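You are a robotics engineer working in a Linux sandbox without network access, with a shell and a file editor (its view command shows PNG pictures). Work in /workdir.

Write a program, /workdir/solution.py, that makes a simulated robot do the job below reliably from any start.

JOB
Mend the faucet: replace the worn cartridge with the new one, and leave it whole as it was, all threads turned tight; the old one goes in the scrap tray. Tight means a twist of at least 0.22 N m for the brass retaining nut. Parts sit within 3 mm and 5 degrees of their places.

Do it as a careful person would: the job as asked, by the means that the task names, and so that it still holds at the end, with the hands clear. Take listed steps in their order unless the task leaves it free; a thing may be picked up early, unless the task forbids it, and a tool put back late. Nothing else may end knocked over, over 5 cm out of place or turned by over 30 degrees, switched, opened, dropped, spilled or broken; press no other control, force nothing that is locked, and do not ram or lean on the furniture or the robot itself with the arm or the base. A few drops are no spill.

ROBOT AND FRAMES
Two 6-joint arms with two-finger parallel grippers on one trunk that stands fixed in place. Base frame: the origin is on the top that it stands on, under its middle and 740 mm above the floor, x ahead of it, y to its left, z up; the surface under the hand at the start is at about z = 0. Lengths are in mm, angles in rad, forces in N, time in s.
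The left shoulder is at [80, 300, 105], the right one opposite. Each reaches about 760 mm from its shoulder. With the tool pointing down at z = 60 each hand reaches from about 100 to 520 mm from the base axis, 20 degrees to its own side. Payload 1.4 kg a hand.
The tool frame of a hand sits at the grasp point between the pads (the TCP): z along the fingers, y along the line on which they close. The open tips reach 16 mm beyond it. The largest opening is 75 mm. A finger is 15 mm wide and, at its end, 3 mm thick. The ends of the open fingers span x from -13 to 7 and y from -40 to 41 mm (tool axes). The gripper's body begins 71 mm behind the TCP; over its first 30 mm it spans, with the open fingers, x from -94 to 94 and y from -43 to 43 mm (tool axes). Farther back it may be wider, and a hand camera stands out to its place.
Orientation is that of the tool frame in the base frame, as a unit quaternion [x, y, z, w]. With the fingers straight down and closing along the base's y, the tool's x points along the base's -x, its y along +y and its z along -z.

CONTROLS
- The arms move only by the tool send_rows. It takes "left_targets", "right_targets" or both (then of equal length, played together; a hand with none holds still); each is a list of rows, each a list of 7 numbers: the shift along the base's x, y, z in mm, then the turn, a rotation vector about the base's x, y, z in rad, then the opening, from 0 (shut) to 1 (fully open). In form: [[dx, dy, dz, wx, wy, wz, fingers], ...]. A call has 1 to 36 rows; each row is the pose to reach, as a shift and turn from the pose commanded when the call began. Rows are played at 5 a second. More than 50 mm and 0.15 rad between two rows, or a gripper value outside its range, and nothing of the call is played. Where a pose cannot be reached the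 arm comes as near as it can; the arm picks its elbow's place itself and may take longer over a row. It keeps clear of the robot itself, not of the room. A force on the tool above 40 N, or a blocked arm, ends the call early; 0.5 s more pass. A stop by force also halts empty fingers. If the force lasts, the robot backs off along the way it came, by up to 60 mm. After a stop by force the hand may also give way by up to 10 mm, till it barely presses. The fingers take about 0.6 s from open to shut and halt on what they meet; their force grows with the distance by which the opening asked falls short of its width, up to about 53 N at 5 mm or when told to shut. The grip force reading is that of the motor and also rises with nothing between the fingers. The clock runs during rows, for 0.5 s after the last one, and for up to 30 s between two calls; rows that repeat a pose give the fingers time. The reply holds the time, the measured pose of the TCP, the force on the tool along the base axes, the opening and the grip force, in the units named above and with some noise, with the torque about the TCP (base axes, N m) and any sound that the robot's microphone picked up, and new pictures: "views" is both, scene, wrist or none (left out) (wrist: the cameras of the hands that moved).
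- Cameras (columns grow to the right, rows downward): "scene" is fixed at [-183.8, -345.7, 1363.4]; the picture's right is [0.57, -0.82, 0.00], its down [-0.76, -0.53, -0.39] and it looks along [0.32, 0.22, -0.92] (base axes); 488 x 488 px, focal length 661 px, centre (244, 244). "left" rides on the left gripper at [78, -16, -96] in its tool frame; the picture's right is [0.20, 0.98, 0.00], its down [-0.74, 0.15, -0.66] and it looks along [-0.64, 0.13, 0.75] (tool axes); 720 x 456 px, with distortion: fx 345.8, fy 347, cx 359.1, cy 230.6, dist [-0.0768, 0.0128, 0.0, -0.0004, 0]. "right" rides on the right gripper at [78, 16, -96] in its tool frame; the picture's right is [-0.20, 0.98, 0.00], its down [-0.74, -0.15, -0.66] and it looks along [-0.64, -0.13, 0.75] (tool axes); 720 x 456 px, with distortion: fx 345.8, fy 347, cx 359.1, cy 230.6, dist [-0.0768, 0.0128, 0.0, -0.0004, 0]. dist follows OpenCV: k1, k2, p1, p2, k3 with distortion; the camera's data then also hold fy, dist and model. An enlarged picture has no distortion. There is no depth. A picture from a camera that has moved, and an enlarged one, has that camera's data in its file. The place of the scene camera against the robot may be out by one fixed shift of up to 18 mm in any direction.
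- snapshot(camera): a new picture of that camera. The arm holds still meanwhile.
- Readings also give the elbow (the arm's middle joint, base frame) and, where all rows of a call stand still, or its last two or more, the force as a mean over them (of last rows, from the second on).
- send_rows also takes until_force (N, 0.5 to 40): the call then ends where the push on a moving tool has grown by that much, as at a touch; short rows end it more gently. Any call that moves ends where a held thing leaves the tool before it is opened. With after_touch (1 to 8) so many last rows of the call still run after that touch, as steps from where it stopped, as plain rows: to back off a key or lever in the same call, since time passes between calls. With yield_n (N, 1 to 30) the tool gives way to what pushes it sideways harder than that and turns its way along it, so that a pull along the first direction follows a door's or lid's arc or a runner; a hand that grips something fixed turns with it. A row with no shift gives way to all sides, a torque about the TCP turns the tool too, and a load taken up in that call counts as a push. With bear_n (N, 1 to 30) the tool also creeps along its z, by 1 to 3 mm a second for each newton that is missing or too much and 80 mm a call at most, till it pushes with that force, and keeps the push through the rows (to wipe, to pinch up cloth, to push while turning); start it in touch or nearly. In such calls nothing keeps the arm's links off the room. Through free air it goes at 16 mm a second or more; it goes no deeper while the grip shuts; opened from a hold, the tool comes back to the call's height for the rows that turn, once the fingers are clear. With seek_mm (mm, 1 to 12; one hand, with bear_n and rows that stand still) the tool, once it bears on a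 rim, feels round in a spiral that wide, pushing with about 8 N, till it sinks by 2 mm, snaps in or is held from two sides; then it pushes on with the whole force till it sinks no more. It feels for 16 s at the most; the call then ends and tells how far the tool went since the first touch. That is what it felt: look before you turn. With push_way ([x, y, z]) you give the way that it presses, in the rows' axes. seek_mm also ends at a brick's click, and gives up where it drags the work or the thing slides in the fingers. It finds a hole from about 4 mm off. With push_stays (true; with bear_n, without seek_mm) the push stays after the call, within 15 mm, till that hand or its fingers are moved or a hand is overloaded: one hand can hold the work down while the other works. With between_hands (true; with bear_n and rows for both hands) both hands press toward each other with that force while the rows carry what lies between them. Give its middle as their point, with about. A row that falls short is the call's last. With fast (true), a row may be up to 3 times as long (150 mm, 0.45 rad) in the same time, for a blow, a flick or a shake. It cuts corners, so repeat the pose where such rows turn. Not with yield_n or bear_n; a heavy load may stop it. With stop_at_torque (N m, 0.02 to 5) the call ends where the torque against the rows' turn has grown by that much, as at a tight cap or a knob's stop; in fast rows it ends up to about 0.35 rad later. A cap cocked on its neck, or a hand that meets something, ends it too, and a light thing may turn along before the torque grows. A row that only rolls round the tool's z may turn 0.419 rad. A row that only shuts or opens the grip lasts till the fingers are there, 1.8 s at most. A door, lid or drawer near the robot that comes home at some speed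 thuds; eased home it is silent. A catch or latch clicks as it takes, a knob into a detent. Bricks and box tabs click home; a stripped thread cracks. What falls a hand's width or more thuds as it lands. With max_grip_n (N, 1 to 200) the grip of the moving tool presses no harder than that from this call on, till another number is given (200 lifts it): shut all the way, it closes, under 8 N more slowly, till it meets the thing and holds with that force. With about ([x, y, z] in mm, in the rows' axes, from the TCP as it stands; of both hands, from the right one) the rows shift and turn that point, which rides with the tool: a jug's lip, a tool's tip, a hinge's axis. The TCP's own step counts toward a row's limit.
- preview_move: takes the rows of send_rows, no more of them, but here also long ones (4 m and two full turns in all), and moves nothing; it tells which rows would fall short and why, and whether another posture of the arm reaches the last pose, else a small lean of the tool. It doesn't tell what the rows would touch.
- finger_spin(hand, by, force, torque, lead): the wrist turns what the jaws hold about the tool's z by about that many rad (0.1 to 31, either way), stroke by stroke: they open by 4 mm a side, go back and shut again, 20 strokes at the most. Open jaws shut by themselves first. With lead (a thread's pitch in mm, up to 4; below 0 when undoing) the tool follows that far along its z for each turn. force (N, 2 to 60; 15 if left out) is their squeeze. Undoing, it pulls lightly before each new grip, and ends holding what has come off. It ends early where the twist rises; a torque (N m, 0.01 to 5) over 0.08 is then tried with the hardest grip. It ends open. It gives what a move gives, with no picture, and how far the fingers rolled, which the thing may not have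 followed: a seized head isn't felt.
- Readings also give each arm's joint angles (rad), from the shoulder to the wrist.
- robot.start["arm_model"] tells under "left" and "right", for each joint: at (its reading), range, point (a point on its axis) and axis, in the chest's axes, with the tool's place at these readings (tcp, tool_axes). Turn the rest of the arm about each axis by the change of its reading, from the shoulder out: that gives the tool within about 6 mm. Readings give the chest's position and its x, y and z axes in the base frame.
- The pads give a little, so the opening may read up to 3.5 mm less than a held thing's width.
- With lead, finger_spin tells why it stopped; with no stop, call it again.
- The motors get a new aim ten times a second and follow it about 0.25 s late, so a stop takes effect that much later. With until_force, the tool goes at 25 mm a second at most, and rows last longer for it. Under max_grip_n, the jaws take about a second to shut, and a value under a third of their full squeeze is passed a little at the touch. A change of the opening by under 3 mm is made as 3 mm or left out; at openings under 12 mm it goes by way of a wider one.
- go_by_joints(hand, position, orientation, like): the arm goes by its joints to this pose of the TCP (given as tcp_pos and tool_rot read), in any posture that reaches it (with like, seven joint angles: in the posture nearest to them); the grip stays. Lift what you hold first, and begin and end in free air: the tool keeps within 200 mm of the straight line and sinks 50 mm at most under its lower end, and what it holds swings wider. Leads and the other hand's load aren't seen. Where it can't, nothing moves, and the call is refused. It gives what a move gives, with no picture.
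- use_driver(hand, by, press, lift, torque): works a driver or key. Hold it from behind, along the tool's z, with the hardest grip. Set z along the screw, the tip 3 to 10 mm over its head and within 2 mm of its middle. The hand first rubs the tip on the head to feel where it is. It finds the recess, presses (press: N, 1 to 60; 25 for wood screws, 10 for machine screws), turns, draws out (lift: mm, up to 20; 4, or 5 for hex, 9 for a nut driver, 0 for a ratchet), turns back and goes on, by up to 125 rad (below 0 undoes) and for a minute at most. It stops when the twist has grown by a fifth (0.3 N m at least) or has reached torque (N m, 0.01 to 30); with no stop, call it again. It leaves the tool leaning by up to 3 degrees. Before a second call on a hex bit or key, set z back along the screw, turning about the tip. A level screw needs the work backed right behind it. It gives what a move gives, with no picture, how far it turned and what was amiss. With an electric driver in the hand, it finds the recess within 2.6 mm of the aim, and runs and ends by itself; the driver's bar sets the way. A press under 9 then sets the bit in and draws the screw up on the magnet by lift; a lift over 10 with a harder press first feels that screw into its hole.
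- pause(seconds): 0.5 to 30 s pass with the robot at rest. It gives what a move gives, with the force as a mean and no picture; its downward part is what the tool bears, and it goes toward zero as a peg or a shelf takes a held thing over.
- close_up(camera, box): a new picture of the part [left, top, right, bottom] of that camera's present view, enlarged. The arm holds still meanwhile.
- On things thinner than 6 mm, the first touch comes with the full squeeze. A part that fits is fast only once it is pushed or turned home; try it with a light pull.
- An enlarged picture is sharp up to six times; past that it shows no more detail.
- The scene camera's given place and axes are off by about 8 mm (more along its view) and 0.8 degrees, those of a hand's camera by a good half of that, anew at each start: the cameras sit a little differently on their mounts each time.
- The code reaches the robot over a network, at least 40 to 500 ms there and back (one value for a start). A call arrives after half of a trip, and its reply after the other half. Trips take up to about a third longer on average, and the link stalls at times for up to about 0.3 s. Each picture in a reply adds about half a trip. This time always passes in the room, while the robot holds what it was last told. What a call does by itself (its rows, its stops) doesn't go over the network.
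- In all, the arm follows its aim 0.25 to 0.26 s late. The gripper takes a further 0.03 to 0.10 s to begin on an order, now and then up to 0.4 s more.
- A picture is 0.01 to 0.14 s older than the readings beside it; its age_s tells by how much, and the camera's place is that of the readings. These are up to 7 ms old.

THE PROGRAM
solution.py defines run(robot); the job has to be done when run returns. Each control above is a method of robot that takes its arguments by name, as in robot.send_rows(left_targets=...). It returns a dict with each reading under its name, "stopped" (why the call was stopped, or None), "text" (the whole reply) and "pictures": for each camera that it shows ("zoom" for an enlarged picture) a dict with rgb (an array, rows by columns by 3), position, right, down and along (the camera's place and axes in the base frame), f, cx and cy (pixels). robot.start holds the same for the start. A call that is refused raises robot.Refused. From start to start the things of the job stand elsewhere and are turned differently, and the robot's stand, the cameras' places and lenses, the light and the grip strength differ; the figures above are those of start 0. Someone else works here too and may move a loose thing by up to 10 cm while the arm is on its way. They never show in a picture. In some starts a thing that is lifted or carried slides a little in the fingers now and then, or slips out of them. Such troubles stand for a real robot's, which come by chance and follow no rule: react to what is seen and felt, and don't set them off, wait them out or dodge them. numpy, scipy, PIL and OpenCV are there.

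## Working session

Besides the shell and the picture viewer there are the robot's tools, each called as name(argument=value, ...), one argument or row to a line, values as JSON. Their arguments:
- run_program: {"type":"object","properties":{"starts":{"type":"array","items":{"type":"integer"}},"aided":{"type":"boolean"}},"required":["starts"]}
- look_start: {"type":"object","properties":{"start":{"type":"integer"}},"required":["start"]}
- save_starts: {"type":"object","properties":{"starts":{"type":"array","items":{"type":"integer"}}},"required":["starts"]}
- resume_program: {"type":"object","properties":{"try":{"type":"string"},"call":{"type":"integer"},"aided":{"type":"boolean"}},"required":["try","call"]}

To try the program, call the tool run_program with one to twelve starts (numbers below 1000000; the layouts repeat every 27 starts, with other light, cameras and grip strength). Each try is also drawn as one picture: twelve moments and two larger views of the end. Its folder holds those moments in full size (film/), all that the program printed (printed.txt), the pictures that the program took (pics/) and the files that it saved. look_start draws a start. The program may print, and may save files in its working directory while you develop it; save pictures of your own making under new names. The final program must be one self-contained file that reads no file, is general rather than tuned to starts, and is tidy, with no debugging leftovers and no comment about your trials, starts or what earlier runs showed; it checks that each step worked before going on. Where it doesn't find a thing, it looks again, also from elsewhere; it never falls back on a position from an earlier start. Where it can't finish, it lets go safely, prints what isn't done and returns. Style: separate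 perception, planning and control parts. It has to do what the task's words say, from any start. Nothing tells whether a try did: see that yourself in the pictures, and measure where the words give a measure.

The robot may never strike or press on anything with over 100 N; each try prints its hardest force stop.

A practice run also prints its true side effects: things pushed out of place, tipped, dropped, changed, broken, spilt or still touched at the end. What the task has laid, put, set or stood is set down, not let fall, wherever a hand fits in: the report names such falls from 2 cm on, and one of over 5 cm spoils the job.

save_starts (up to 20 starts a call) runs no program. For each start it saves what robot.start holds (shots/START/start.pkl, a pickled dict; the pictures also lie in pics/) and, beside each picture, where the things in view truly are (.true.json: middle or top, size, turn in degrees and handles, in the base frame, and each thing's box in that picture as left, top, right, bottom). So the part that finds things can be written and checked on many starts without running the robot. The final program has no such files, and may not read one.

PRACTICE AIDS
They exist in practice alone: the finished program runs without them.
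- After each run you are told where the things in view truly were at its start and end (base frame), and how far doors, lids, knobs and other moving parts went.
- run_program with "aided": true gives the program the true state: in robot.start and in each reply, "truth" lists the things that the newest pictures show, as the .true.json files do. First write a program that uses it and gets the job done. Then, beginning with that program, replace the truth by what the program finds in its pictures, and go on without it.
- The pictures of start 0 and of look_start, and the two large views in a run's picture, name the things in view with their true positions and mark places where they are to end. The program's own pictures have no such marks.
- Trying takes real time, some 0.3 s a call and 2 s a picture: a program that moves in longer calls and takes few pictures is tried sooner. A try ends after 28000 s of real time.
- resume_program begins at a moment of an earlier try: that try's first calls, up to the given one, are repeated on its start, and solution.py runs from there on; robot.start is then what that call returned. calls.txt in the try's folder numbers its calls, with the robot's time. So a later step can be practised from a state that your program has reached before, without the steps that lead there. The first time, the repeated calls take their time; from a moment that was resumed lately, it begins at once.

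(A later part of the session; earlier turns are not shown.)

run_program(
  starts=[0,1,4,9,21,26],
  aided=true,
)

```text
start 0: the program ran to its end; ended at 334 s after 218 calls; force stops 0; side effects: none; picture: runs/024_start0/film.png
truly, at the start (base frame, mm): old kitchen faucet middle [222.0, -81.0, 64.0], turned -83.0 degrees; new cartridge middle [321.0, -406.0, 38.0], turned -43.0 degrees; chrome dome middle [191.0, -158.0, 129.0], turned -83.0 degrees; faucet lever middle [158.0, -162.0, 155.0], turned -83.0 degrees; faucet scrap top [295.0, 271.0, 4.0], turned -125.0 degrees; scrap tray middle [295.0, 271.0, 15.0], turned -125.0 degrees; spare part board middle [281.0, -294.0, 8.0], turned -99.0 degrees; leaflet middle [551.0, 87.0, 133.0], turned -89.0 degrees; work light cord middle [819.0, -386.0, 52.0]
truly, at the end (base frame, mm): old kitchen faucet middle [222.0, -81.0, 64.0], turned -83.0 degrees; new cartridge middle [321.0, -406.0, 38.0], turned -43.0 degrees; brass retaining nut middle [399.0, -487.0, 11.0], turned 122.0 degrees; chrome dome middle [412.0, -239.0, 14.0], turned -134.0 degrees; faucet lever middle [224.0, -444.0, 9.0], turned -164.0 degrees; worn cartridge middle [213.0, 109.0, 38.0], turned -60.0 degrees; faucet scrap top [295.0, 271.0, 4.0], turned -125.0 degrees; spare part board middle [281.0, -294.0, 8.0], turned -99.0 degrees; scrap tray middle [295.0, 271.0, 15.0], turned -125.0 degrees; leaflet middle [551.0, 87.0, 133.0], turned -89.0 degrees
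5/12 troubles 3 t=334 real 1410

start 1: the program ran to its end; ended at 261 s after 161 calls; force stops 0; side effects: none; picture: runs/024_start1/film.png
truly, at the start (base frame, mm): old kitchen faucet middle [229.0, 94.0, 64.0], turned -138.0 degrees; new cartridge middle [336.0, -241.0, 38.0], turned 95.0 degrees; chrome dome middle [148.0, 76.0, 129.0], turned -138.0 degrees; faucet lever middle [126.0, 101.0, 155.0], turned -138.0 degrees; faucet scrap top [344.0, 377.0, 4.0], turned -103.0 degrees; scrap tray middle [344.0, 377.0, 15.0], turned -103.0 degrees; spare part board middle [268.0, -138.0, 8.0], turned -87.0 degrees; leaflet middle [554.0, 85.0, 133.0], turned -91.0 degrees; work light cord middle [819.0, -236.0, 52.0]
truly, at the end (base frame, mm): old kitchen faucet middle [229.0, 94.0, 64.0], turned -138.0 degrees; new cartridge middle [336.0, -241.0, 38.0], turned 95.0 degrees; brass retaining nut middle [148.0, 76.0, 128.0], turned -113.0 degrees; chrome dome middle [310.0, 519.0, 14.0], turned -28.0 degrees; faucet lever middle [209.0, 463.0, 9.0], turned -13.0 degrees; worn cartridge middle [148.0, 76.0, 117.0], turned -138.0 degrees; scrap tray middle [344.0, 377.0, 15.0], turned -103.0 degrees; spare part board middle [268.0, -138.0, 8.0], turned -87.0 degrees
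4/12 troubles 3 t=260 real 1049

start 4: the program ran to its end; ended at 422 s after 232 calls; force stops 0; side effects: none; picture: runs/024_start4/film.png
truly, at the start (base frame, mm): old kitchen faucet middle [219.0, -30.0, 64.0], turned -73.0 degrees; new cartridge middle [367.0, -324.0, 18.0], turned 73.0 degrees; chrome dome middle [202.0, -111.0, 129.0], turned -73.0 degrees; faucet lever middle [170.0, -121.0, 155.0], turned -73.0 degrees; faucet scrap top [288.0, 294.0, 4.0], turned -98.0 degrees; scrap tray middle [288.0, 294.0, 15.0], turned -98.0 degrees; spare part board middle [267.0, -270.0, 8.0], turned -101.0 degrees; leaflet middle [550.0, -20.0, 133.0], turned -91.0 degrees; work light cord middle [819.0, -436.0, 52.0]
truly, at the end (base frame, mm): old kitchen faucet middle [219.0, -30.0, 64.0], turned -73.0 degrees; new cartridge middle [301.0, -325.0, 21.0], turned 172.0 degrees; brass retaining nut middle [81.0, -122.0, 11.0], turned -120.0 degrees; chrome dome middle [340.0, -481.0, 14.0], turned -151.0 degrees; faucet lever middle [229.0, -441.0, 9.0], turned -165.0 degrees; worn cartridge middle [201.0, -112.0, 120.0], turned -84.0 degrees; faucet scrap top [288.0, 294.0, 4.0], turned -98.0 degrees; scrap tray middle [288.0, 294.0, 15.0], turned -98.0 degrees; spare part board middle [267.0, -270.0, 8.0], turned -101.0 degrees
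5/12 troubles 4 t=421 real 1849

start 9: the program ran to its end; ended at 249 s after 150 calls; force stops 0; side effects: none; picture: runs/024_start9/film.png
truly, at the start (base frame, mm): old kitchen faucet middle [261.0, -147.0, 64.0], turned -108.0 degrees; new cartridge middle [440.0, -350.0, 17.0], turned 98.0 degrees; chrome dome middle [201.0, -204.0, 129.0], turned -108.0 degrees; faucet lever middle [169.0, -194.0, 155.0], turned -108.0 degrees; faucet scrap top [262.0, 251.0, 4.0], turned -73.0 degrees; spare part board middle [339.0, -394.0, 8.0], turned -80.0 degrees; scrap tray middle [262.0, 251.0, 15.0], turned -73.0 degrees; leaflet middle [544.0, -9.0, 133.0], turned -87.0 degrees; work light cord middle [819.0, -436.0, 52.0]
truly, at the end (base frame, mm): old kitchen faucet middle [261.0, -147.0, 64.0], turned -108.0 degrees; chrome dome middle [201.0, -204.0, 129.0], turned -108.0 degrees; faucet lever middle [268.0, -457.0, 14.0], turned 118.0 degrees; worn cartridge middle [201.0, -204.0, 117.0], turned -108.0 degrees; faucet scrap top [262.0, 251.0, 4.0], turned -73.0 degrees; leaflet middle [544.0, -9.0, 133.0], turned -87.0 degrees; scrap tray middle [262.0, 251.0, 15.0], turned -73.0 degrees; spare part board middle [339.0, -394.0, 8.0], turned -80.0 degrees
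3/12 troubles 4 t=248 real 896

start 21: the program ran to its end; ended at 194 s after 107 calls; force stops 0; side effects: none; picture: runs/024_start21/film.png
truly, at the start (base frame, mm): old kitchen faucet middle [274.0, 99.0, 64.0], turned -73.0 degrees; new cartridge middle [276.0, -134.0, 38.0], turned 91.0 degrees; chrome dome middle [257.0, 18.0, 129.0], turned -73.0 degrees; faucet lever middle [225.0, 8.0, 155.0], turned -73.0 degrees; faucet scrap top [275.0, 415.0, 4.0], turned -90.0 degrees; scrap tray middle [275.0, 415.0, 15.0], turned -90.0 degrees; leaflet middle [510.0, 100.0, 133.0], turned -90.0 degrees; spare part board middle [210.0, -183.0, 8.0], turned -80.0 degrees; work light cord middle [769.0, -286.0, 52.0]
truly, at the end (base frame, mm): old kitchen faucet middle [274.0, 99.0, 64.0], turned -73.0 degrees; new cartridge middle [276.0, -134.0, 38.0], turned 91.0 degrees; brass retaining nut middle [257.0, 18.0, 122.0], turned -73.0 degrees; chrome dome middle [257.0, 18.0, 129.0], turned -73.0 degrees; faucet lever middle [142.0, 72.0, 11.0], turned -160.0 degrees; worn cartridge middle [257.0, 18.0, 117.0], turned -73.0 degrees; faucet scrap top [275.0, 415.0, 4.0], turned -90.0 degrees; spare part board middle [210.0, -183.0, 8.0], turned -80.0 degrees; scrap tray middle [275.0, 415.0, 15.0], turned -90.0 degrees; leaflet middle [510.0, 100.0, 133.0], turned -90.0 degrees
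3/12 troubles 3 t=192 real 631

start 26: the program ran to its end; ended at 108 s after 74 calls; force stops 0; side effects: none; picture: runs/024_start26/film.png
truly, at the start (base frame, mm): old kitchen faucet middle [336.0, -65.0, 64.0], turned -83.0 degrees; new cartridge middle [378.0, -305.0, 50.0], turned 112.0 degrees; chrome dome middle [304.0, -141.0, 129.0], turned -83.0 degrees; faucet lever middle [271.0, -145.0, 155.0], turned -83.0 degrees; faucet scrap top [257.0, 296.0, 4.0], turned -110.0 degrees; spare part board middle [389.0, -272.0, 8.0], turned -115.0 degrees; scrap tray middle [257.0, 296.0, 15.0], turned -110.0 degrees; leaflet middle [560.0, 50.0, 133.0], turned -90.0 degrees; work light cord middle [819.0, -336.0, 52.0]
truly, at the end (base frame, mm): old kitchen faucet middle [336.0, -65.0, 64.0], turned -83.0 degrees; new cartridge middle [378.0, -305.0, 50.0], turned 112.0 degrees; chrome dome middle [304.0, -141.0, 129.0], turned -83.0 degrees; faucet lever middle [271.0, -145.0, 155.0], turned -83.0 degrees; faucet scrap top [257.0, 296.0, 4.0], turned -110.0 degrees; scrap tray middle [257.0, 296.0, 15.0], turned -110.0 degrees; spare part board middle [389.0, -272.0, 8.0], turned -115.0 degrees
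0/12 troubles 3 t=105 real 320
```

```bash
cd /workdir; for s in 0 1 4 9 21 26; do echo "== $s"; grep -h "Trouble\|Stopped\|  ! \|Error" runs/024_start$s/log.txt | cut -c1-210 | head -14; done; head -30 runs/024_start26/log.txt | cut -c1-150
```

```text
== 0
52 t=89     ! send_rows heard: pop
72 t=119     ! send_rows heard: pop
160 t=258 Trouble: the fingers do not get to the worn cartridge.
186 t=291 Trouble: the scrap tray is not to be seen.
213 t=327 Trouble: the fingers do not get to the worn cartridge.
215 t=329 Stopped: the fingers do not get to the worn cartridge. Not done: put the worn cartridge in the tray, put the new cartridge in, seat the new cartridge, put the nut on, tighten the nut, put the dome on,
== 1
43 t=80     ! send_rows heard: pop
64 t=114     ! send_rows heard: pop
126 t=215     ! send_rows stopped in row 8 (left hand): the held thing left the tool; the commanded pose is now the measured one
126 t=215 Trouble: a part slipped from the fingers.
140 t=235     ! send_rows stopped in row 5 (left hand): the held thing left the tool; the commanded pose is now the measured one
140 t=235 Trouble: a part slipped from the fingers.
154 t=252     ! send_rows stopped in row 5 (left hand): the held thing left the tool; the commanded pose is now the measured one
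154 t=252 Trouble: a part slipped from the fingers.
156 t=255 Stopped: a part slipped from the fingers. Not done: unscrew the nut, put the worn cartridge in the tray, put the new cartridge in, seat the new cartridge, put the nut on, tighten the nut, put the dome
== 4
80 t=158     ! send_rows heard: thud | stopped in row 14 (right hand): the held thing left the tool; the commanded pose is now the measured one
80 t=158 Trouble: a part slipped from the fingers.
92 t=176     ! send_rows heard: pop
112 t=212     ! send_rows heard: pop
198 t=371 Trouble: the fingers do not get to the worn cartridge.
213 t=392 Trouble: the fingers do not get to the worn cartridge.
227 t=414 Trouble: a part slipped from the fingers.
229 t=416 Stopped: a part slipped from the fingers. Not done: put the worn cartridge in the tray, put the new cartridge in, seat the new cartridge, put the nut on, tighten the nut, put the dome on, put the leve
== 9
50 t=95 Trouble: the fingers do not get to the new cartridge.
103 t=183     ! send_rows heard: pop
104 t=186     ! send_rows right hand out of reach, approached as far as the arm can: row 11 (row 11: the arm would meet the robot's body; short by 20.0 mm and 0.0 rad)
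107 t=190     ! send_rows right hand out of reach, approached as far as the arm can: row 11 (row 11: the arm would meet the robot's body; short by 4.0 mm and 0.0 rad)
109 t=192     ! send_rows heard: thud
110 t=193     ! send_rows right hand out of reach, approached as far as the arm can: row 2 (row 2: joint 4 at its end (1 is at the shoulder); short by 7.0 mm and 0.0 rad)
112 t=196     ! send_rows right hand out of reach, approached as far as the arm can: row 4 (row 4: joint 4 at its end (1 is at the shoulder); short by 22.0 mm and 0.122 rad)
120 t=209 Trouble: the fingers do not get to the dome.
123 t=214     ! send_rows right hand out of reach, approached as far as the arm can: row 7 (row 7: joint 4 at its end (1 is at the shoulder); short by 12.0 mm and 0.087 rad)
125 t=216     ! send_rows right hand out of reach, approached as far as the arm can: row 4 (row 4: joint 4 at its end (1 is at the shoulder); short by 5.0 mm and 0.07 rad)
131 t=222     ! send_rows right hand out of reach, approached as far as the arm can: row 4 (row 4: joint 4 at its end (1 is at the shoulder); short by 30.0 mm and 0.14 rad)
133 t=224     ! send_rows right hand out of reach, approached as far as the arm can: row 3 (row 3: joint 4 at its end (1 is at the shoulder); short by 10.0 mm and 0.052 rad)
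134 t=224 Trouble: the dome is not to be found.
145 t=245 Trouble: the fingers do not get to the dome.
== 21
51 t=108     ! send_rows heard: pop
52 t=112     ! send_rows left hand out of reach, approached as far as the arm can: row 15 (row 15: the arm would meet the robot's body; short by 5.0 mm and 0.0 rad)
55 t=116     ! send_rows left hand out of reach, approached as far as the arm can: row 8 (row 8: the arm would meet the robot's body; short by 5.0 mm and 0.0 rad)
57 t=119     ! send_rows heard: thud
58 t=121     ! send_rows left hand out of reach, approached as far as the arm can: row 6 (row 6: joint 4 at its end (1 is at the shoulder); short by 8.0 mm and 0.0 rad)
60 t=123     ! send_rows left hand out of reach, approached as far as the arm can: row 1 (row 1: joint 4 at its end (1 is at the shoulder); short by 24.0 mm and 0.087 rad)
72 t=141 Trouble: the fingers do not get to the dome.
73 t=143     ! send_rows left hand out of reach, approached as far as the arm can: row 3 (row 3: joint 4 at its end (1 is at the shoulder); short by 11.0 mm and 0.035 rad)
87 t=165 Trouble: the fingers do not get to the dome.
102 t=187 Trouble: the fingers do not get to the dome.
104 t=190 Stopped: the fingers do not get to the dome. Not done: take the dome off, unscrew the nut, put the worn cartridge in the tray, put the new cartridge in, seat the new cartridge, put the nut on, tighten
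105 t=192     ! send_rows left hand out of reach, approached as far as the arm can: row 5 (row 5: joint 4 at its end (1 is at the shoulder); short by 22.0 mm and 0.087 rad)
== 26
24 t=33 Trouble: the faucet is not to be seen.
48 t=69 Trouble: the faucet is not to be seen.
72 t=105 Trouble: the faucet is not to be seen.
72 t=105 Stopped: the faucet is not to be seen. Not done: survey the table, stand the new cartridge up, take the lever off, take the dome off, unscrew the nut, put the worn cartridge in the tray, put the new ca
1 t=2     slide z=170.0 push 0 [-0.2 -1.4 -1.6 0.1 0.7 0.2] f [3 -0 1]
2 t=7     travel right [180 -508 225] [-1.2 -0.2 -1.4 0.1 0.2 -0.0]
4 t=8     travel right [268 -420 225] [-1.5 2.6 0.7 -0.1 0.0 0.6]
6 t=10     travel right [300 -300 225] [-1.3 -0.1 -5.2 0.6 1.0 -0.1]
8 t=12     travel right [268 -180 225] [-1.4 0.3 0.2 0.1 0.0 0.3]
10 t=14     travel right [180 -92 225] [-1.1 -0.0 -0.7 0.1 0.3 -0.3]
12 t=17     travel right [271 -415 215] [0.1 -0.7 -1.3 0.5 0.5 0.2]
13 t=18     slide z=170.0 push 0 [-1.8 -0.3 -1.8 -0.1 0.7 0.1] f [4 -1 3]
14 t=23     travel left [180 508 225] [-1.4 -0.1 -1.9 -0.5 0.3 -0.0]
16 t=25     travel left [268 420 225] [-0.9 -0.4 1.5 0.4 -0.5 0.6]
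18 t=27     travel left [300 300 225] [0.2 0.4 -1.2 -0.4 0.3 0.3]
20 t=28     travel left [268 180 225] [1.0 0.2 0.1 -0.3 -0.3 0.5]
22 t=30     travel left [180 92 225] [1.2 0.6 -0.5 0.2 0.4 0.2]
24 t=33     travel left [271 415 215] [1.2 -0.4 -1.3 -0.4 -0.2 -0.2]
24 t=33 Trouble: the faucet is not to be seen.
25 t=38     slide z=170.0 push 0 [-0.8 0.4 -1.7 -0.1 0.3 0.2] f [-2 0 -2]
26 t=43     travel right [180 -508 225] [-1.5 2.6 -1.5 0.7 0.2 -0.2]
28 t=44     travel right [268 -420 225] [0.5 -0.4 -2.2 0.3 0.3 0.5]
30 t=46     travel right [300 -300 225] [-2.6 1.1 -2.6 0.6 0.7 0.1]
32 t=48     travel right [268 -180 225] [-2.1 0.3 2.2 0.5 -0.4 -0.0]
34 t=50     travel right [180 -92 225] [-0.1 0.9 -1.8 0.2 0.4 -0.1]
36 t=53     travel right [271 -415 215] [-0.0 0.4 -2.2 0.4 0.5 0.1]
37 t=55     slide z=170.0 push 0 [0.4 -1.5 -1.0 -0.1 -0.3 0.2] f [-2 1 -2]
38 t=60     travel left [180 508 225] [-1.9 -2.2 -2.0 -1.0 0.6 -0.2]
40 t=61     travel left [268 420 225] [-2.1 -2.3 -1.9 -0.4 0.0 0.5]
42 t=63     travel left [300 300 225] [0.8 -0.3 -1.5 -0.5 0.2 0.5]
44 t=65     travel left [268 180 225] [-0.5 -0.4 -0.5 -0.2 0.0 0.1]
46 t=66     travel left [180 92 225] [1.6 -0.8 -0.1 -0.0 0.3 0.2]
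48 t=69     travel left [271 415 215] [-2.1 -0.5 -2.4 -0.5 0.6 0.0]
48 t=69 Trouble: the faucet is not to be seen.
```

```bash
cd /workdir; sed -n '26,140p' runs/024_start0/log.txt | cut -c1-165
```

```text
35 t=63       fit FAUCET+CARTRIDGE+DOME+LEVER r36 0.82 [2.7 -0.7 2.3 0.0 0.5 0.1]
36 t=68     travel right [193 -155 222] [1.0 -0.4 -1.5 -0.4 0.1 -0.1]
37 t=68       fit FAUCET+CARTRIDGE+DOME+LEVER r36 0.85 [-1.0 1.9 0.1 0.2 0.0 -0.2]
37 t=68   offsets [-1.9 0.7 -0.5 -1.7 1.1 0.4] [206.1 -163.0 0.0]
37 t=68 Done: survey the table.
37 t=68 Done: stand the new cartridge up.
37 t=68   hover right lever lean 12
38 t=73     travel right [204 -163 213] [-1.3 -0.9 -1.6 -0.4 0.3 0.2]
40 t=73       fit FAUCET+CARTRIDGE+DOME+LEVER r8 0.86 [-0.5 -0.7 0.1 0.2 0.3 0.2]
40 t=73     see lever True [206.0 -163.7 162.9] tilt 0 T [158.0, -162.0, 155.0] yaw -83.0 tilt 0 z [144.0, 167.0]
40 t=73   take lever
43 t=76       fit FAUCET+CARTRIDGE+DOME+LEVER r8 0.83 [-0.5 -0.2 0.1 0.4 0.3 -0.1]
43 t=76     see lever True [205.8 -163.5 162.9] tilt 0 T [158.0, -162.0, 155.0] yaw -83.0 tilt 0 z [144.0, 167.0]
44 t=79     settle [-1.5 -1.5 -2.9 -0.2 0.5 0.1] sag [-1.5 -2.4 0.5 -1.5 -1.9 -1.9]
46 t=79       fit FAUCET+CARTRIDGE+DOME+LEVER r8 0.81 [-0.3 -0.2 0.2 0.3 0.2 -0.1]
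46 t=79     see lever True [205.8 -163.5 163.0] tilt 0 T [158.0, -162.0, 155.0] yaw -83.0 tilt 0 z [144.0, 167.0]
47 t=83     settle [-0.5 -0.6 -1.5 -0.4 0.2 -0.2] sag [-0.8 -0.8 2.8 -0.9 -0.1 0.3]
49 t=83       fit FAUCET+CARTRIDGE+DOME+LEVER r8 0.83 [-0.7 0.4 0.4 0.2 0.2 0.1]
49 t=83     see lever True [205.4 -163.1 163.1] tilt 0 T [158.0, -162.0, 155.0] yaw -83.0 tilt 0 z [144.0, 167.0]
50 t=86     settle [-0.6 0.6 -0.2 -0.2 0.1 0.1] sag [2.0 1.2 1.9 0.3 0.5 1.7]
51 t=87     shut 34.6 35.0 53.4
52 t=89     ! send_rows heard: pop
52 t=89     slide z=186.3 push 0 [2.1 1.1 -4.2 -0.8 0.7 0.1] f [-0 1 -2]
52 t=89   set_down lever [236 -492 0]
53 t=93     travel right [234 -486 57] [-3.8 0.6 -1.4 0.4 0.8 0.1]
55 t=93       fit LEVER r10 0.83 [0.6 0.6 -0.8 -2.4 -3.1 0.3]
55 t=93     see lever True [230.8 -485.9 53.8] tilt 14 T [223.0, -446.0, 40.0] yaw -163.0 tilt 13 z [17.0, 63.0]
56 t=96     slide z=27.5 push 0 [-2.7 2.5 -4.9 0.5 0.8 0.1] f [-1 0 -1]
57 t=97     slide z=21.5 push 0 [-2.4 1.8 0.1 0.7 0.5 -0.1] f [0 0 6]
58 t=99     slide z=15.5 push 0 [-1.1 1.6 5.0 0.5 0.4 0.1] f [-1 -0 8]
61 t=102     slide z=70.9 push 0 [0.7 -0.4 -0.1 -0.1 -0.2 0.0] f [2 1 -2]
63 t=102       fit LEVER r30 0.87 [-1.7 0.7 2.2 -0.4 1.0 -0.3]
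63 t=102     see lever True [232.0 -485.7 22.0] tilt 11 T [224.0, -444.0, 9.0] yaw -164.0 tilt 10 z [-12.0, 29.0]
63 t=102 Done: take the lever off.
63 t=102   hover right dome lean 4
64 t=108     travel right [205 -164 184] [0.5 0.6 -2.4 -0.3 0.3 -0.0]
66 t=108       fit FAUCET+CARTRIDGE+DOME r8 0.83 [-0.1 -0.7 -0.2 0.1 0.3 0.2]
66 t=108     see dome True [205.8 -163.9 128.6] tilt 0 T [191.0, -158.0, 129.0] yaw -83.0 tilt 0 z [115.0, 143.0]
66 t=108   take dome
69 t=111       fit FAUCET+CARTRIDGE+DOME r8 0.79 [-0.1 0.1 0.6 0.3 0.2 0.0]
69 t=111     see dome True [205.8 -163.1 129.3] tilt 0 T [191.0, -158.0, 129.0] yaw -83.0 tilt 0 z [115.0, 143.0]
70 t=114     settle [0.1 -0.8 0.4 -0.0 -0.1 0.1] sag [1.3 -0.6 2.3 0.9 1.3 -0.4]
71 t=116     shut 48.4 48.8 52.8
72 t=119     ! send_rows heard: pop
72 t=119     slide z=186.7 push 0 [0.7 -0.4 -0.0 0.2 0.0 -0.0] f [-0 -0 -1]
72 t=119   set_down dome [424 -252 0]
73 t=122     travel right [423 -251 54] [-0.5 -1.3 -0.2 -0.1 0.0 -0.5]
75 t=122       fit DOME r10 0.69 [0.5 0.9 -1.4 0.1 0.1 -0.0]
75 t=122     see dome True [424.0 -252.7 47.6] tilt 0 T [414.0, -238.0, 53.0] yaw -134.0 tilt 0 z [38.0, 67.0]
76 t=125     slide z=25.6 push 0 [-1.3 0.4 -0.5 0.1 0.3 -0.1] f [2 0 1]
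77 t=126     slide z=19.6 push 0 [-1.3 -1.0 0.4 0.1 0.2 0.2] f [-0 0 -0]
78 t=128     slide z=13.6 push 0 [-1.4 0.6 1.5 0.1 0.2 -0.1] f [-1 -0 4]
79 t=129     slide z=7.6 push 0 [-1.3 -0.8 7.5 0.1 0.2 -0.2] f [0 1 8]
82 t=133     slide z=65.5 push 0 [1.1 -0.1 -4.0 0.0 0.2 0.0] f [-0 0 0]
84 t=133       fit DOME r30 0.73 [-0.5 -0.4 1.7 -0.2 -0.2 -0.0]
84 t=133     see dome True [422.1 -253.2 10.1] tilt 0 T [412.0, -239.0, 14.0] yaw -134.0 tilt 0 z [0.0, 28.0]
84 t=133 Done: take the dome off.
85 t=137     travel right [206 -163 190] [-0.6 3.2 -1.3 0.2 0.3 0.4]
87 t=137       fit FAUCET+CARTRIDGE r8 0.84 [-0.1 -0.3 -0.2 0.1 0.1 0.2]
87 t=137     see nut True [205.8 -163.5 125.3] tilt 0 T [191.0, -158.0, 122.0] yaw -83.0 tilt 0 z [111.0, 133.0]
87 t=137       fit NUT r0 0.84 [-0.4 -0.4 1.1 0.0 -0.0 -0.0]
87 t=137     gauge nut lift 1.1 yaw -0.0 T [191.0, -158.0, 122.0] yaw -83.0 tilt 0 z [111.0, 133.0]
90 t=140       fit FAUCET+CARTRIDGE r8 0.81 [-0.2 -0.3 0.0 0.3 0.1 0.0]
90 t=140     see nut True [205.6 -163.5 126.7] tilt 0 T [191.0, -158.0, 122.0] yaw -83.0 tilt 0 z [111.0, 133.0]
91 t=144     settle [0.7 1.0 -0.3 0.2 0.0 -0.2] sag [0.5 1.4 1.0 -0.6 -0.3 0.5]
93 t=147     shut 31.4 31.2 52.8
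94 t=150     stroke False lift 2.0 twist -0.06 open 31.2 [-0.9 3.0 0.9 1.3 0.1 0.2]
98 t=156     shut 31.4 31.4 53.3
99 t=159     stroke False lift 2.7 twist -0.03 open 31.2 [-0.9 2.9 0.8 1.1 0.2 0.2]
103 t=165     shut 31.4 31.4 53.1
104 t=168     stroke False lift 3.5 twist -0.03 open 31.4 [-1.0 2.4 0.9 1.0 0.2 -0.0]
108 t=174     shut 31.4 31.2 53.1
109 t=176     stroke False lift 4.2 twist -0.07 open 31.2 [-1.6 2.8 1.1 0.8 0.1 0.1]
110 t=178     slide z=155.4 push 0 [0.2 -0.2 -9.4 -1.1 0.8 -0.1] f [1 -4 -12]
114 t=184     shut 31.4 31.4 53.0
115 t=186     stroke False lift 5.0 twist -0.06 open 31.4 [-1.0 2.7 0.7 1.3 -0.0 0.3]
116 t=188     slide z=155.7 push 0 [-0.1 -0.4 -9.7 -1.0 0.8 -0.2] f [0 -3 -10]
120 t=194     shut 31.4 31.4 52.8
121 t=197     stroke False lift 5.7 twist -0.05 open 31.4 [-0.9 3.2 0.6 1.3 0.1 0.1]
122 t=198     slide z=156.3 push 0 [-0.6 -0.5 -9.7 -1.2 0.9 -0.1] f [1 -3 -10]
126 t=204     shut 31.4 31.4 53.0
127 t=207     stroke False lift 6.5 twist -0.07 open 31.4 [-0.5 2.8 1.3 1.1 -0.1 0.2]
128 t=208     slide z=157.8 push 0 [-0.8 -0.8 -9.8 -0.6 0.6 -0.1] f [2 -1 -16]
132 t=214     shut 31.4 31.4 53.0
133 t=217     stroke False lift 7.2 twist -0.04 open 31.2 [-1.0 2.7 1.0 1.2 0.1 0.3]
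134 t=218     slide z=158.2 push 0 [-0.4 -0.3 -0.4 0.5 -0.1 -0.2] f [1 1 -2]
135 t=220     slide z=197.0 push 0 [-1.3 -1.2 -1.4 0.3 0.2 0.0] f [-0 -0 -2]
135 t=220   set_down nut [400 -500 0]
136 t=227     travel right [402 -502 65] [-2.0 -1.4 4.0 -0.3 -0.3 -0.3]
138 t=227       fit NUT r10 0.84 [-1.5 -0.8 1.0 -0.5 1.1 -0.6]
138 t=227     see nut True [396.3 -502.4 54.5] tilt 1 T [397.0, -489.0, 54.0] yaw 121.0 tilt 1 z [43.0, 65.0]
139 t=230     slide z=34.0 push 0 [-1.3 -0.7 -0.1 -0.2 0.4 0.0] f [0 -1 0]
140 t=231     slide z=28.0 push 0 [-1.2 -0.3 -1.5 0.1 0.2 -0.1] f [1 -0 0]
141 t=232     slide z=22.0 push 0 [-0.7 -0.1 3.9 -0.1 0.1 0.0] f [2 -2 5]
144 t=236     slide z=76.5 push 0 [1.1 -1.1 -3.4 0.1 0.1 -0.1] f [-0 -0 -1]
146 t=236       fit NUT r30 0.88 [-2.0 -1.0 0.9 -0.6 0.8 0.4]
146 t=236     see nut True [397.2 -501.1 12.4] tilt 1 T [399.0, -487.0, 11.0] yaw 122.0 tilt 0 z [0.0, 22.0]
146 t=236 Done: unscrew the nut.
147 t=240     travel right [271 -415 215] [-0.6 0.6 1.5 -0.2 -0.3 -0.2]
147 t=240   hover left worn cartridge lean 25
148 t=245     travel left [204 -160 191] [-3.8 4.5 -2.7 0.9 0.4 -0.1]
150 t=245       fit FAUCET+CARTRIDGE r8 0.79 [-0.2 0.7 1.0 -0.7 -0.5 0.2]
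150 t=245     see worn cartridge True [205.3 -161.9 126.9] tilt 1 T [191.0, -158.0, 117.0] yaw -83.0 tilt 0 z [77.0, 156.0]
150 t=245   take worn cartridge
153 t=248       fit FAUCET+CARTRIDGE r8 0.77 [0.7 2.8 0.2 -0.6 -0.6 0.3]
153 t=248     see worn cartridge True [205.7 -159.9 126.6] tilt 1 T [191.0, -158.0, 117.0] yaw -83.0 tilt 0 z [77.0, 156.0]
154 t=252     settle [-0.5 1.7 -6.5 0.8 0.3 -0.0] sag [-0.2 1.3 0.5 -2.8 -0.6 -0.3]
156 t=252       fit FAUCET+CARTRIDGE r8 0.77 [-1.5 1.0 0.3 -0.5 -0.5 -0.0]
156 t=252     see worn cartridge True [203.7 -160.2 126.5] tilt 1 T [191.0, -158.0, 117.0] yaw -83.0 tilt 0 z [77.0, 156.0]
157 t=255     settle [-0.3 1.1 -1.7 0.4 0.1 -0.1] sag [-0.1 2.0 2.5 -1.4 -0.6 -1.1]
159 t=255       fit FAUCET+CARTRIDGE r8 0.76 [-0.3 0.5 0.4 -0.4 -0.4 0.0]
159 t=255     see worn cartridge True [204.3 -160.1 126.5] tilt 1 T [191.0, -158.0, 117.0] yaw -83.0 tilt 0 z [77.0, 156.0]
160 t=258     settle [-1.0 0.9 -0.6 0.3 0.0 0.0] sag [1.1 2.4 2.6 1.5 0.5 -0.0]
160 t=258 Trouble: the fingers do not get to the worn cartridge.
162 t=260   hover left worn cartridge lean 25
```

```bash
cd /workdir; ls; ls src dev runs | head -100; wc -l src/*
```

```text
__pycache__
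dev
m0.png
m1.png
m2.png
mont.py
pics
runs
shots
solution.py
src
start0
v.png
dev:
all.py
build.sh
cfg.json
ctl.py
dbg.py
dims.json
e1.py
e10.py
e11.py
e12.py
e13.py
e14.py
e15.py
e16.py
e2.py
e3.py
e4.py
e5.py
e6.py
e7.py
e8.py
e9.py
kin.py
lib.py
mk.sh
mock.py
mock0.py
mocks.sh
model.py
sub.py
t1.py
t10.py
t11.py
t12.py
t13.py
t14.py
t15.py
t16.py
t17.py
t18.py
t19.py
t2.py
t3.py
t4.py
t5.py
t6.py
t7.py
t8.py
t9.py
vis.py
x1.py

runs:
003_start4
004_start4
005_start4
006_start4
007_start4
008_start4
009_start4
010_start4
011_start4
012_start4
013_start4
014_start1
014_start21
014_start6
014_start9
015_start4
016_start4
017_start4
018_start4
019_start4
020_start4
021_start4
023_start0
023_start1
023_start13
023_start18
023_start21
023_start23
023_start25
023_start26
023_start3
023_start6
023_start8
023_start9
024_start0
024_start1
024_start21
024_start26
024_start4
024_start9

src:
a_geo.py
b_core.py
c_models.py
d_find.py
  113 src/a_geo.py
  295 src/b_core.py
   56 src/c_models.py
  178 src/d_find.py
  167 src/d_world.py
   84 src/e_chain.py
  137 src/f_plan.py
  171 src/g_arm.py
  439 src/h_job.py
 1640 total
```

```bash
cd /workdir; cat src/a_geo.py src/g_arm.py
```

```text
"""Mend a faucet: swap its worn cartridge for the new one and put it together again.

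The file has five parts: geometry, perception, planning, control and the job.
Poses are 4 x 4 matrices; lengths are in mm and angles in rad.
"""
from contextlib import suppress

import cv2
import numpy as np
from scipy.spatial import ConvexHull
from scipy.spatial.transform import Rotation

# ============================================================================
# Geometry
# ============================================================================

X, Y, Z = np.eye(3)
DEG = np.pi / 180
HOME = np.eye(4)
ALL_ROUND = np.arange(0, 360, 15) * DEG


def unit(v):
    v = np.asarray(v, float)
    return v / np.maximum(np.linalg.norm(v, axis=-1, keepdims=True), 1e-12)


def wrap(angle, period=2 * np.pi):
    return (angle + period / 2) % period - period / 2


def heading(angle):
    return np.array([np.cos(angle), np.sin(angle), 0.0])


def bearing(v):
    return np.arctan2(v[1], v[0])


def shift(v):
    pose = np.eye(4)
    pose[:3, 3] = v
    return pose


def frame(origin, axes):
    pose = shift(origin)
    pose[:3, :3] = Rotation.from_matrix(np.transpose(axes)).as_matrix()
    return pose


def turn(vector, about=(0, 0, 0)):
    """The turn by a rotation vector about a point."""
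    pose = np.eye(4)
    pose[:3, :3] = cv2.Rodrigues(np.asarray(vector, float))[0]
    pose[:3, 3] = about - pose[:3, :3] @ np.asarray(about, float)
    return pose


def turn_between(a, b):
    """The rotation vector of the shortest turn from direction a to direction b."""
    axis = np.cross(unit(a), unit(b))
    return unit(axis) * np.arctan2(np.linalg.norm(axis), unit(a) @ unit(b))


def rotation_vector(pose):
    return Rotation.from_matrix(pose[:3, :3]).as_rotvec()


def inverse(pose):
    return np.linalg.inv(pose)


def carry(pose, points):
    return np.asarray(points, float) @ pose[:3, :3].T + pose[:3, 3]


def place(pose):
    return pose[:3, 3]


def yaw_of(pose):
    return np.arctan2(pose[1, 0] - pose[0, 1], pose[0, 0] + pose[1, 1])


def tilt_of(pose):
    return np.arccos(np.clip(pose[2, 2], -1, 1))


def difference(a, b):
    """Shift and rotation vector, in base axes, that lead from pose b to pose a."""
    return np.r_[place(a) - place(b), rotation_vector(a @ inverse(b))]


def moved(pose, step):
    """The pose after a shift and a turn about its own origin, both in base axes."""
    return shift(step[:3]) @ turn(step[3:], place(pose)) @ pose


def blend(a, b, share):
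    return moved(a, difference(b, a) * share)


def raised(pose, lift):
    return shift(Z * lift) @ pose


def turns_of(pose, angles):
    return [turn(Z * angle, place(pose)) @ pose for angle in angles]


class Trouble(Exception):
    """A step did not work out."""


# ============================================================================
# Control
# ============================================================================

class Stopped(Trouble):
    """The robot ended a move early."""


class Dropped(Trouble):
    """A held part left the fingers."""


class Arm:
    """One arm with its gripper and its camera.

    Its joints are soft and have friction, so each is aimed a little past where it is wanted.
    """

    FRICTION = np.array([4.7, 10, 10, 9, 6, 7.3]) * 1e-3    # rad by which a moving joint trails its aim
    STIFFNESS = np.array([80, 80, 90, 10, 10, 8]) * 1e3     # N mm per rad

    def __init__(self, robot, side):
        self.robot, self.side, self.sense = robot, side, 1 if side == "left" else -1
        start = robot.start
        self.chain = Chain(start["arm_model"][side], frame(start["chest position"], start["chest axes"]))
        self.read(start)
        self.camera = HandCamera(self.chain, start["pictures"][side], self.pose)
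        self.aim, self.aim_known, self.sag = self.joints, True, np.array([0, -1, -2.5, 0, 0, 0]) * 1e-3
        self.fingers, self.held_width, self.pivot = 1.0, 0.0, PAD
        self.heard, self.retired = "", False

    def read(self, reply):
        axes = Rotation.from_quat(reply[f"{self.side}_tool_rot"]).as_matrix().T
        self.joints = self.chain.fold(frame(reply[f"{self.side}_tcp_pos"], axes))
        self.opening, self.twist = reply[f"{self.side}_opening"], reply[f"{self.side}_torque"][2]
        self.reply = reply

    @property
    def pose(self):
        return self.chain.pose_at(self.joints)

    def rows_to(self, first, last, stride, swing):
        """Aims from one to the other that lie no farther apart than a row may."""
        for count in range(1, 200):
            aims = np.linspace(first, last, count + 1)
            poses = [self.chain.unfold(aim)[2] for aim in aims]
            steps = np.array([difference(b, a) for a, b in zip(poses, poses[1:])]).reshape(-1, 2, 3)
            if np.all(np.linalg.norm(steps, axis=2) <= (stride, swing)):
                return list(aims[1:])
        raise Trouble("a move is out of reach")

    def play(self, aims, stride=46, **options):
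        """Send joint aims as rows."""
        swing = 0.42 if options.get("fast") else 0.14
        aims = np.clip(aims, self.chain.limits[:, 0] + 0.004, self.chain.limits[:, 1] - 0.004)
        aims = [aim for a, b in zip([self.aim, *aims], aims) for aim in self.rows_to(a, b, stride, swing)]
        for first in range(0, len(aims), 36):
            batch, origin = aims[first:first + 36], self.chain.unfold(self.aim)[2]
            rows = [[*difference(self.chain.unfold(aim)[2], origin).tolist(), self.fingers] for aim in batch]
            self.read(self.robot.send_rows(**{f"{self.side}_targets": rows}, views="none", **options))
            self.heard += "".join(line for line in self.reply["text"].splitlines() if line.startswith("heard"))
            self.aim, self.retired, stopped = batch[-1], False, self.reply["stopped"]
            if stopped:
                self.aim, self.aim_known = self.joints, False
            if self.held_width and (self.opening < self.held_width - 8 or "left the tool" in str(stopped)):
                self.held_width = 0.0
                raise Dropped("a part slipped from the fingers")
            if stopped:
                raise Stopped(stopped)

    def follow(self, poses, push=0.0, **options):
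        """Lead the tool through the poses, while it pushes upward with `push` newtons."""
        aims, last, lead = [], self.joints, None
        for pose in poses:
            joints = self.chain.joints_for(self.chain.within_reach(pose, self.pivot))
            give = push * self.chain.jacobian(joints, carry(pose, self.pivot))[2] / self.STIFFNESS
            lead = np.clip(give / 1.5e-3, -1, 1) if lead is None else lead
            lead, last = np.clip(lead + (joints - last) / 1.5e-3, -1, 1), joints
            aims.append(joints - self.sag + give + lead * self.FRICTION)
        self.play(aims + aims[-1:], **options)

    def slide(self, pose, step=6.0, push=0.0):
        """Move in a straight line, by `step` mm a row."""
        start = self.pose
        way, angle = np.linalg.norm(difference(pose, start).reshape(2, 3), axis=1)
        count = int(max(way / step, angle / 0.1)) + 1
        self.follow([blend(start, pose, (k + 1) / count) for k in range(count)], push)

    def settle(self, pose):
        """Come to rest right at a pose close by: a dying tremble takes the friction out."""
        joints = self.chain.joints_for(self.chain.within_reach(pose, self.pivot))
        way = np.where(joints > self.joints, 1, -1) * self.FRICTION
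        self.play([joints - self.sag + size * (-1) ** k * way for k, size in enumerate([*np.linspace(2.3, 0.5, 10), 0])])
        self.sag = self.sag + 0.6 * np.clip(self.joints - joints, -0.005, 0.005)

    def travel(self, pose):
        """Go to a pose by way of the free air above everything."""
        if not self.aim_known:
            self.follow(route(self.pose, self.pose)[:len(route(self.pose, self.pose)) // 2 + 1])
            self.renew_aim()
        self.follow(route(self.pose, pose))

    def renew_aim(self):
        """After a stop the robot's aim is only roughly known: give it one outright."""
        aim = np.clip(self.aim, self.chain.limits[:, 0] + 0.05, self.chain.limits[:, 1] - 0.05)
        pose = self.chain.unfold(aim)[2]
        self.read(self.robot.go_by_joints(hand=self.side, position=place(pose).tolist(),
                                          orientation=Rotation.from_matrix(pose[:3, :3]).as_quat().tolist(),
                                          like=self.reply[f"{self.side}_joint angles"]))
        self.aim, self.aim_known = aim, True

    def retire(self):
        """Wait out of the other arm's way."""
        if not self.retired:
            self.travel(hand_pose(self.chain.base + 240 * heading(0.5 * self.sense) + TRAVEL_HEIGHT * Z,
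                                  0.5 * self.sense))
            self.retired = True

    def roll(self, angle):
        """Turn the wrist's aim by a small angle, counterclockwise seen from above. Returns whether it could."""
        aim = self.aim + np.eye(6)[5] * angle * self.chain.axes[5, 2]
        if abs(aim[5]) > self.chain.limits[5, 1]:
            return False
        self.play([aim])
        return True

    def relax(self):
        self.play([self.joints - self.sag])

    def open_to(self, opening):
        """Set the opening that the next move goes to."""
        self.fingers, self.held_width, self.pivot = min(opening / 75, 1.0), 0.0, PAD

    def release(self, opening):
        self.relax()
        self.open_to(opening)
        self.play([self.aim])

    def shut(self, width):
        """Shut the fingers. Returns whether they hold something of this width."""
        self.fingers = 0.0
        self.play([self.aim])
        self.held_width = self.opening if abs(self.opening - width) < 2.5 else 0.0
        return self.held_width > 0

    def look(self, point=None, radius=55):
        """Take a wide picture, and a close one round the point."""
        sight = Sight(self.camera, self.robot.snapshot(camera=self.side)["pictures"][self.side], self.opening)
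        self.joints, view = sight.joints, sight.views[0]
        if point is not None and sight.shows(point):
            half = radius * view.pixels_per_mm(point)
            box = np.clip([view.project(point) - half, view.project(point) + half], 0, view.size)
            reply = self.robot.close_up(camera=self.side, box=box.ravel().tolist())
            sight.pictures.append(View(reply["pictures"]["zoom"]))
        return sight

    def scan(self):
        """Sights of all the table round the arm."""
        sights = []
        for azimuth in self.sense * np.array([60, 30, 0, -30, -60]) * DEG:
            self.travel(overview_pose(self.chain, azimuth, 240, self.sense))
            sights.append(self.look())
        return sights

    def overview(self, point):
        """A sight of the table round a point."""
        out = np.clip(np.linalg.norm((point - self.chain.base)[:2]), 220, 400)
        self.travel(overview_pose(self.chain, self.chain.outward(point) - self.sense * 75 / out, out, self.sense))
        return self.look()
```

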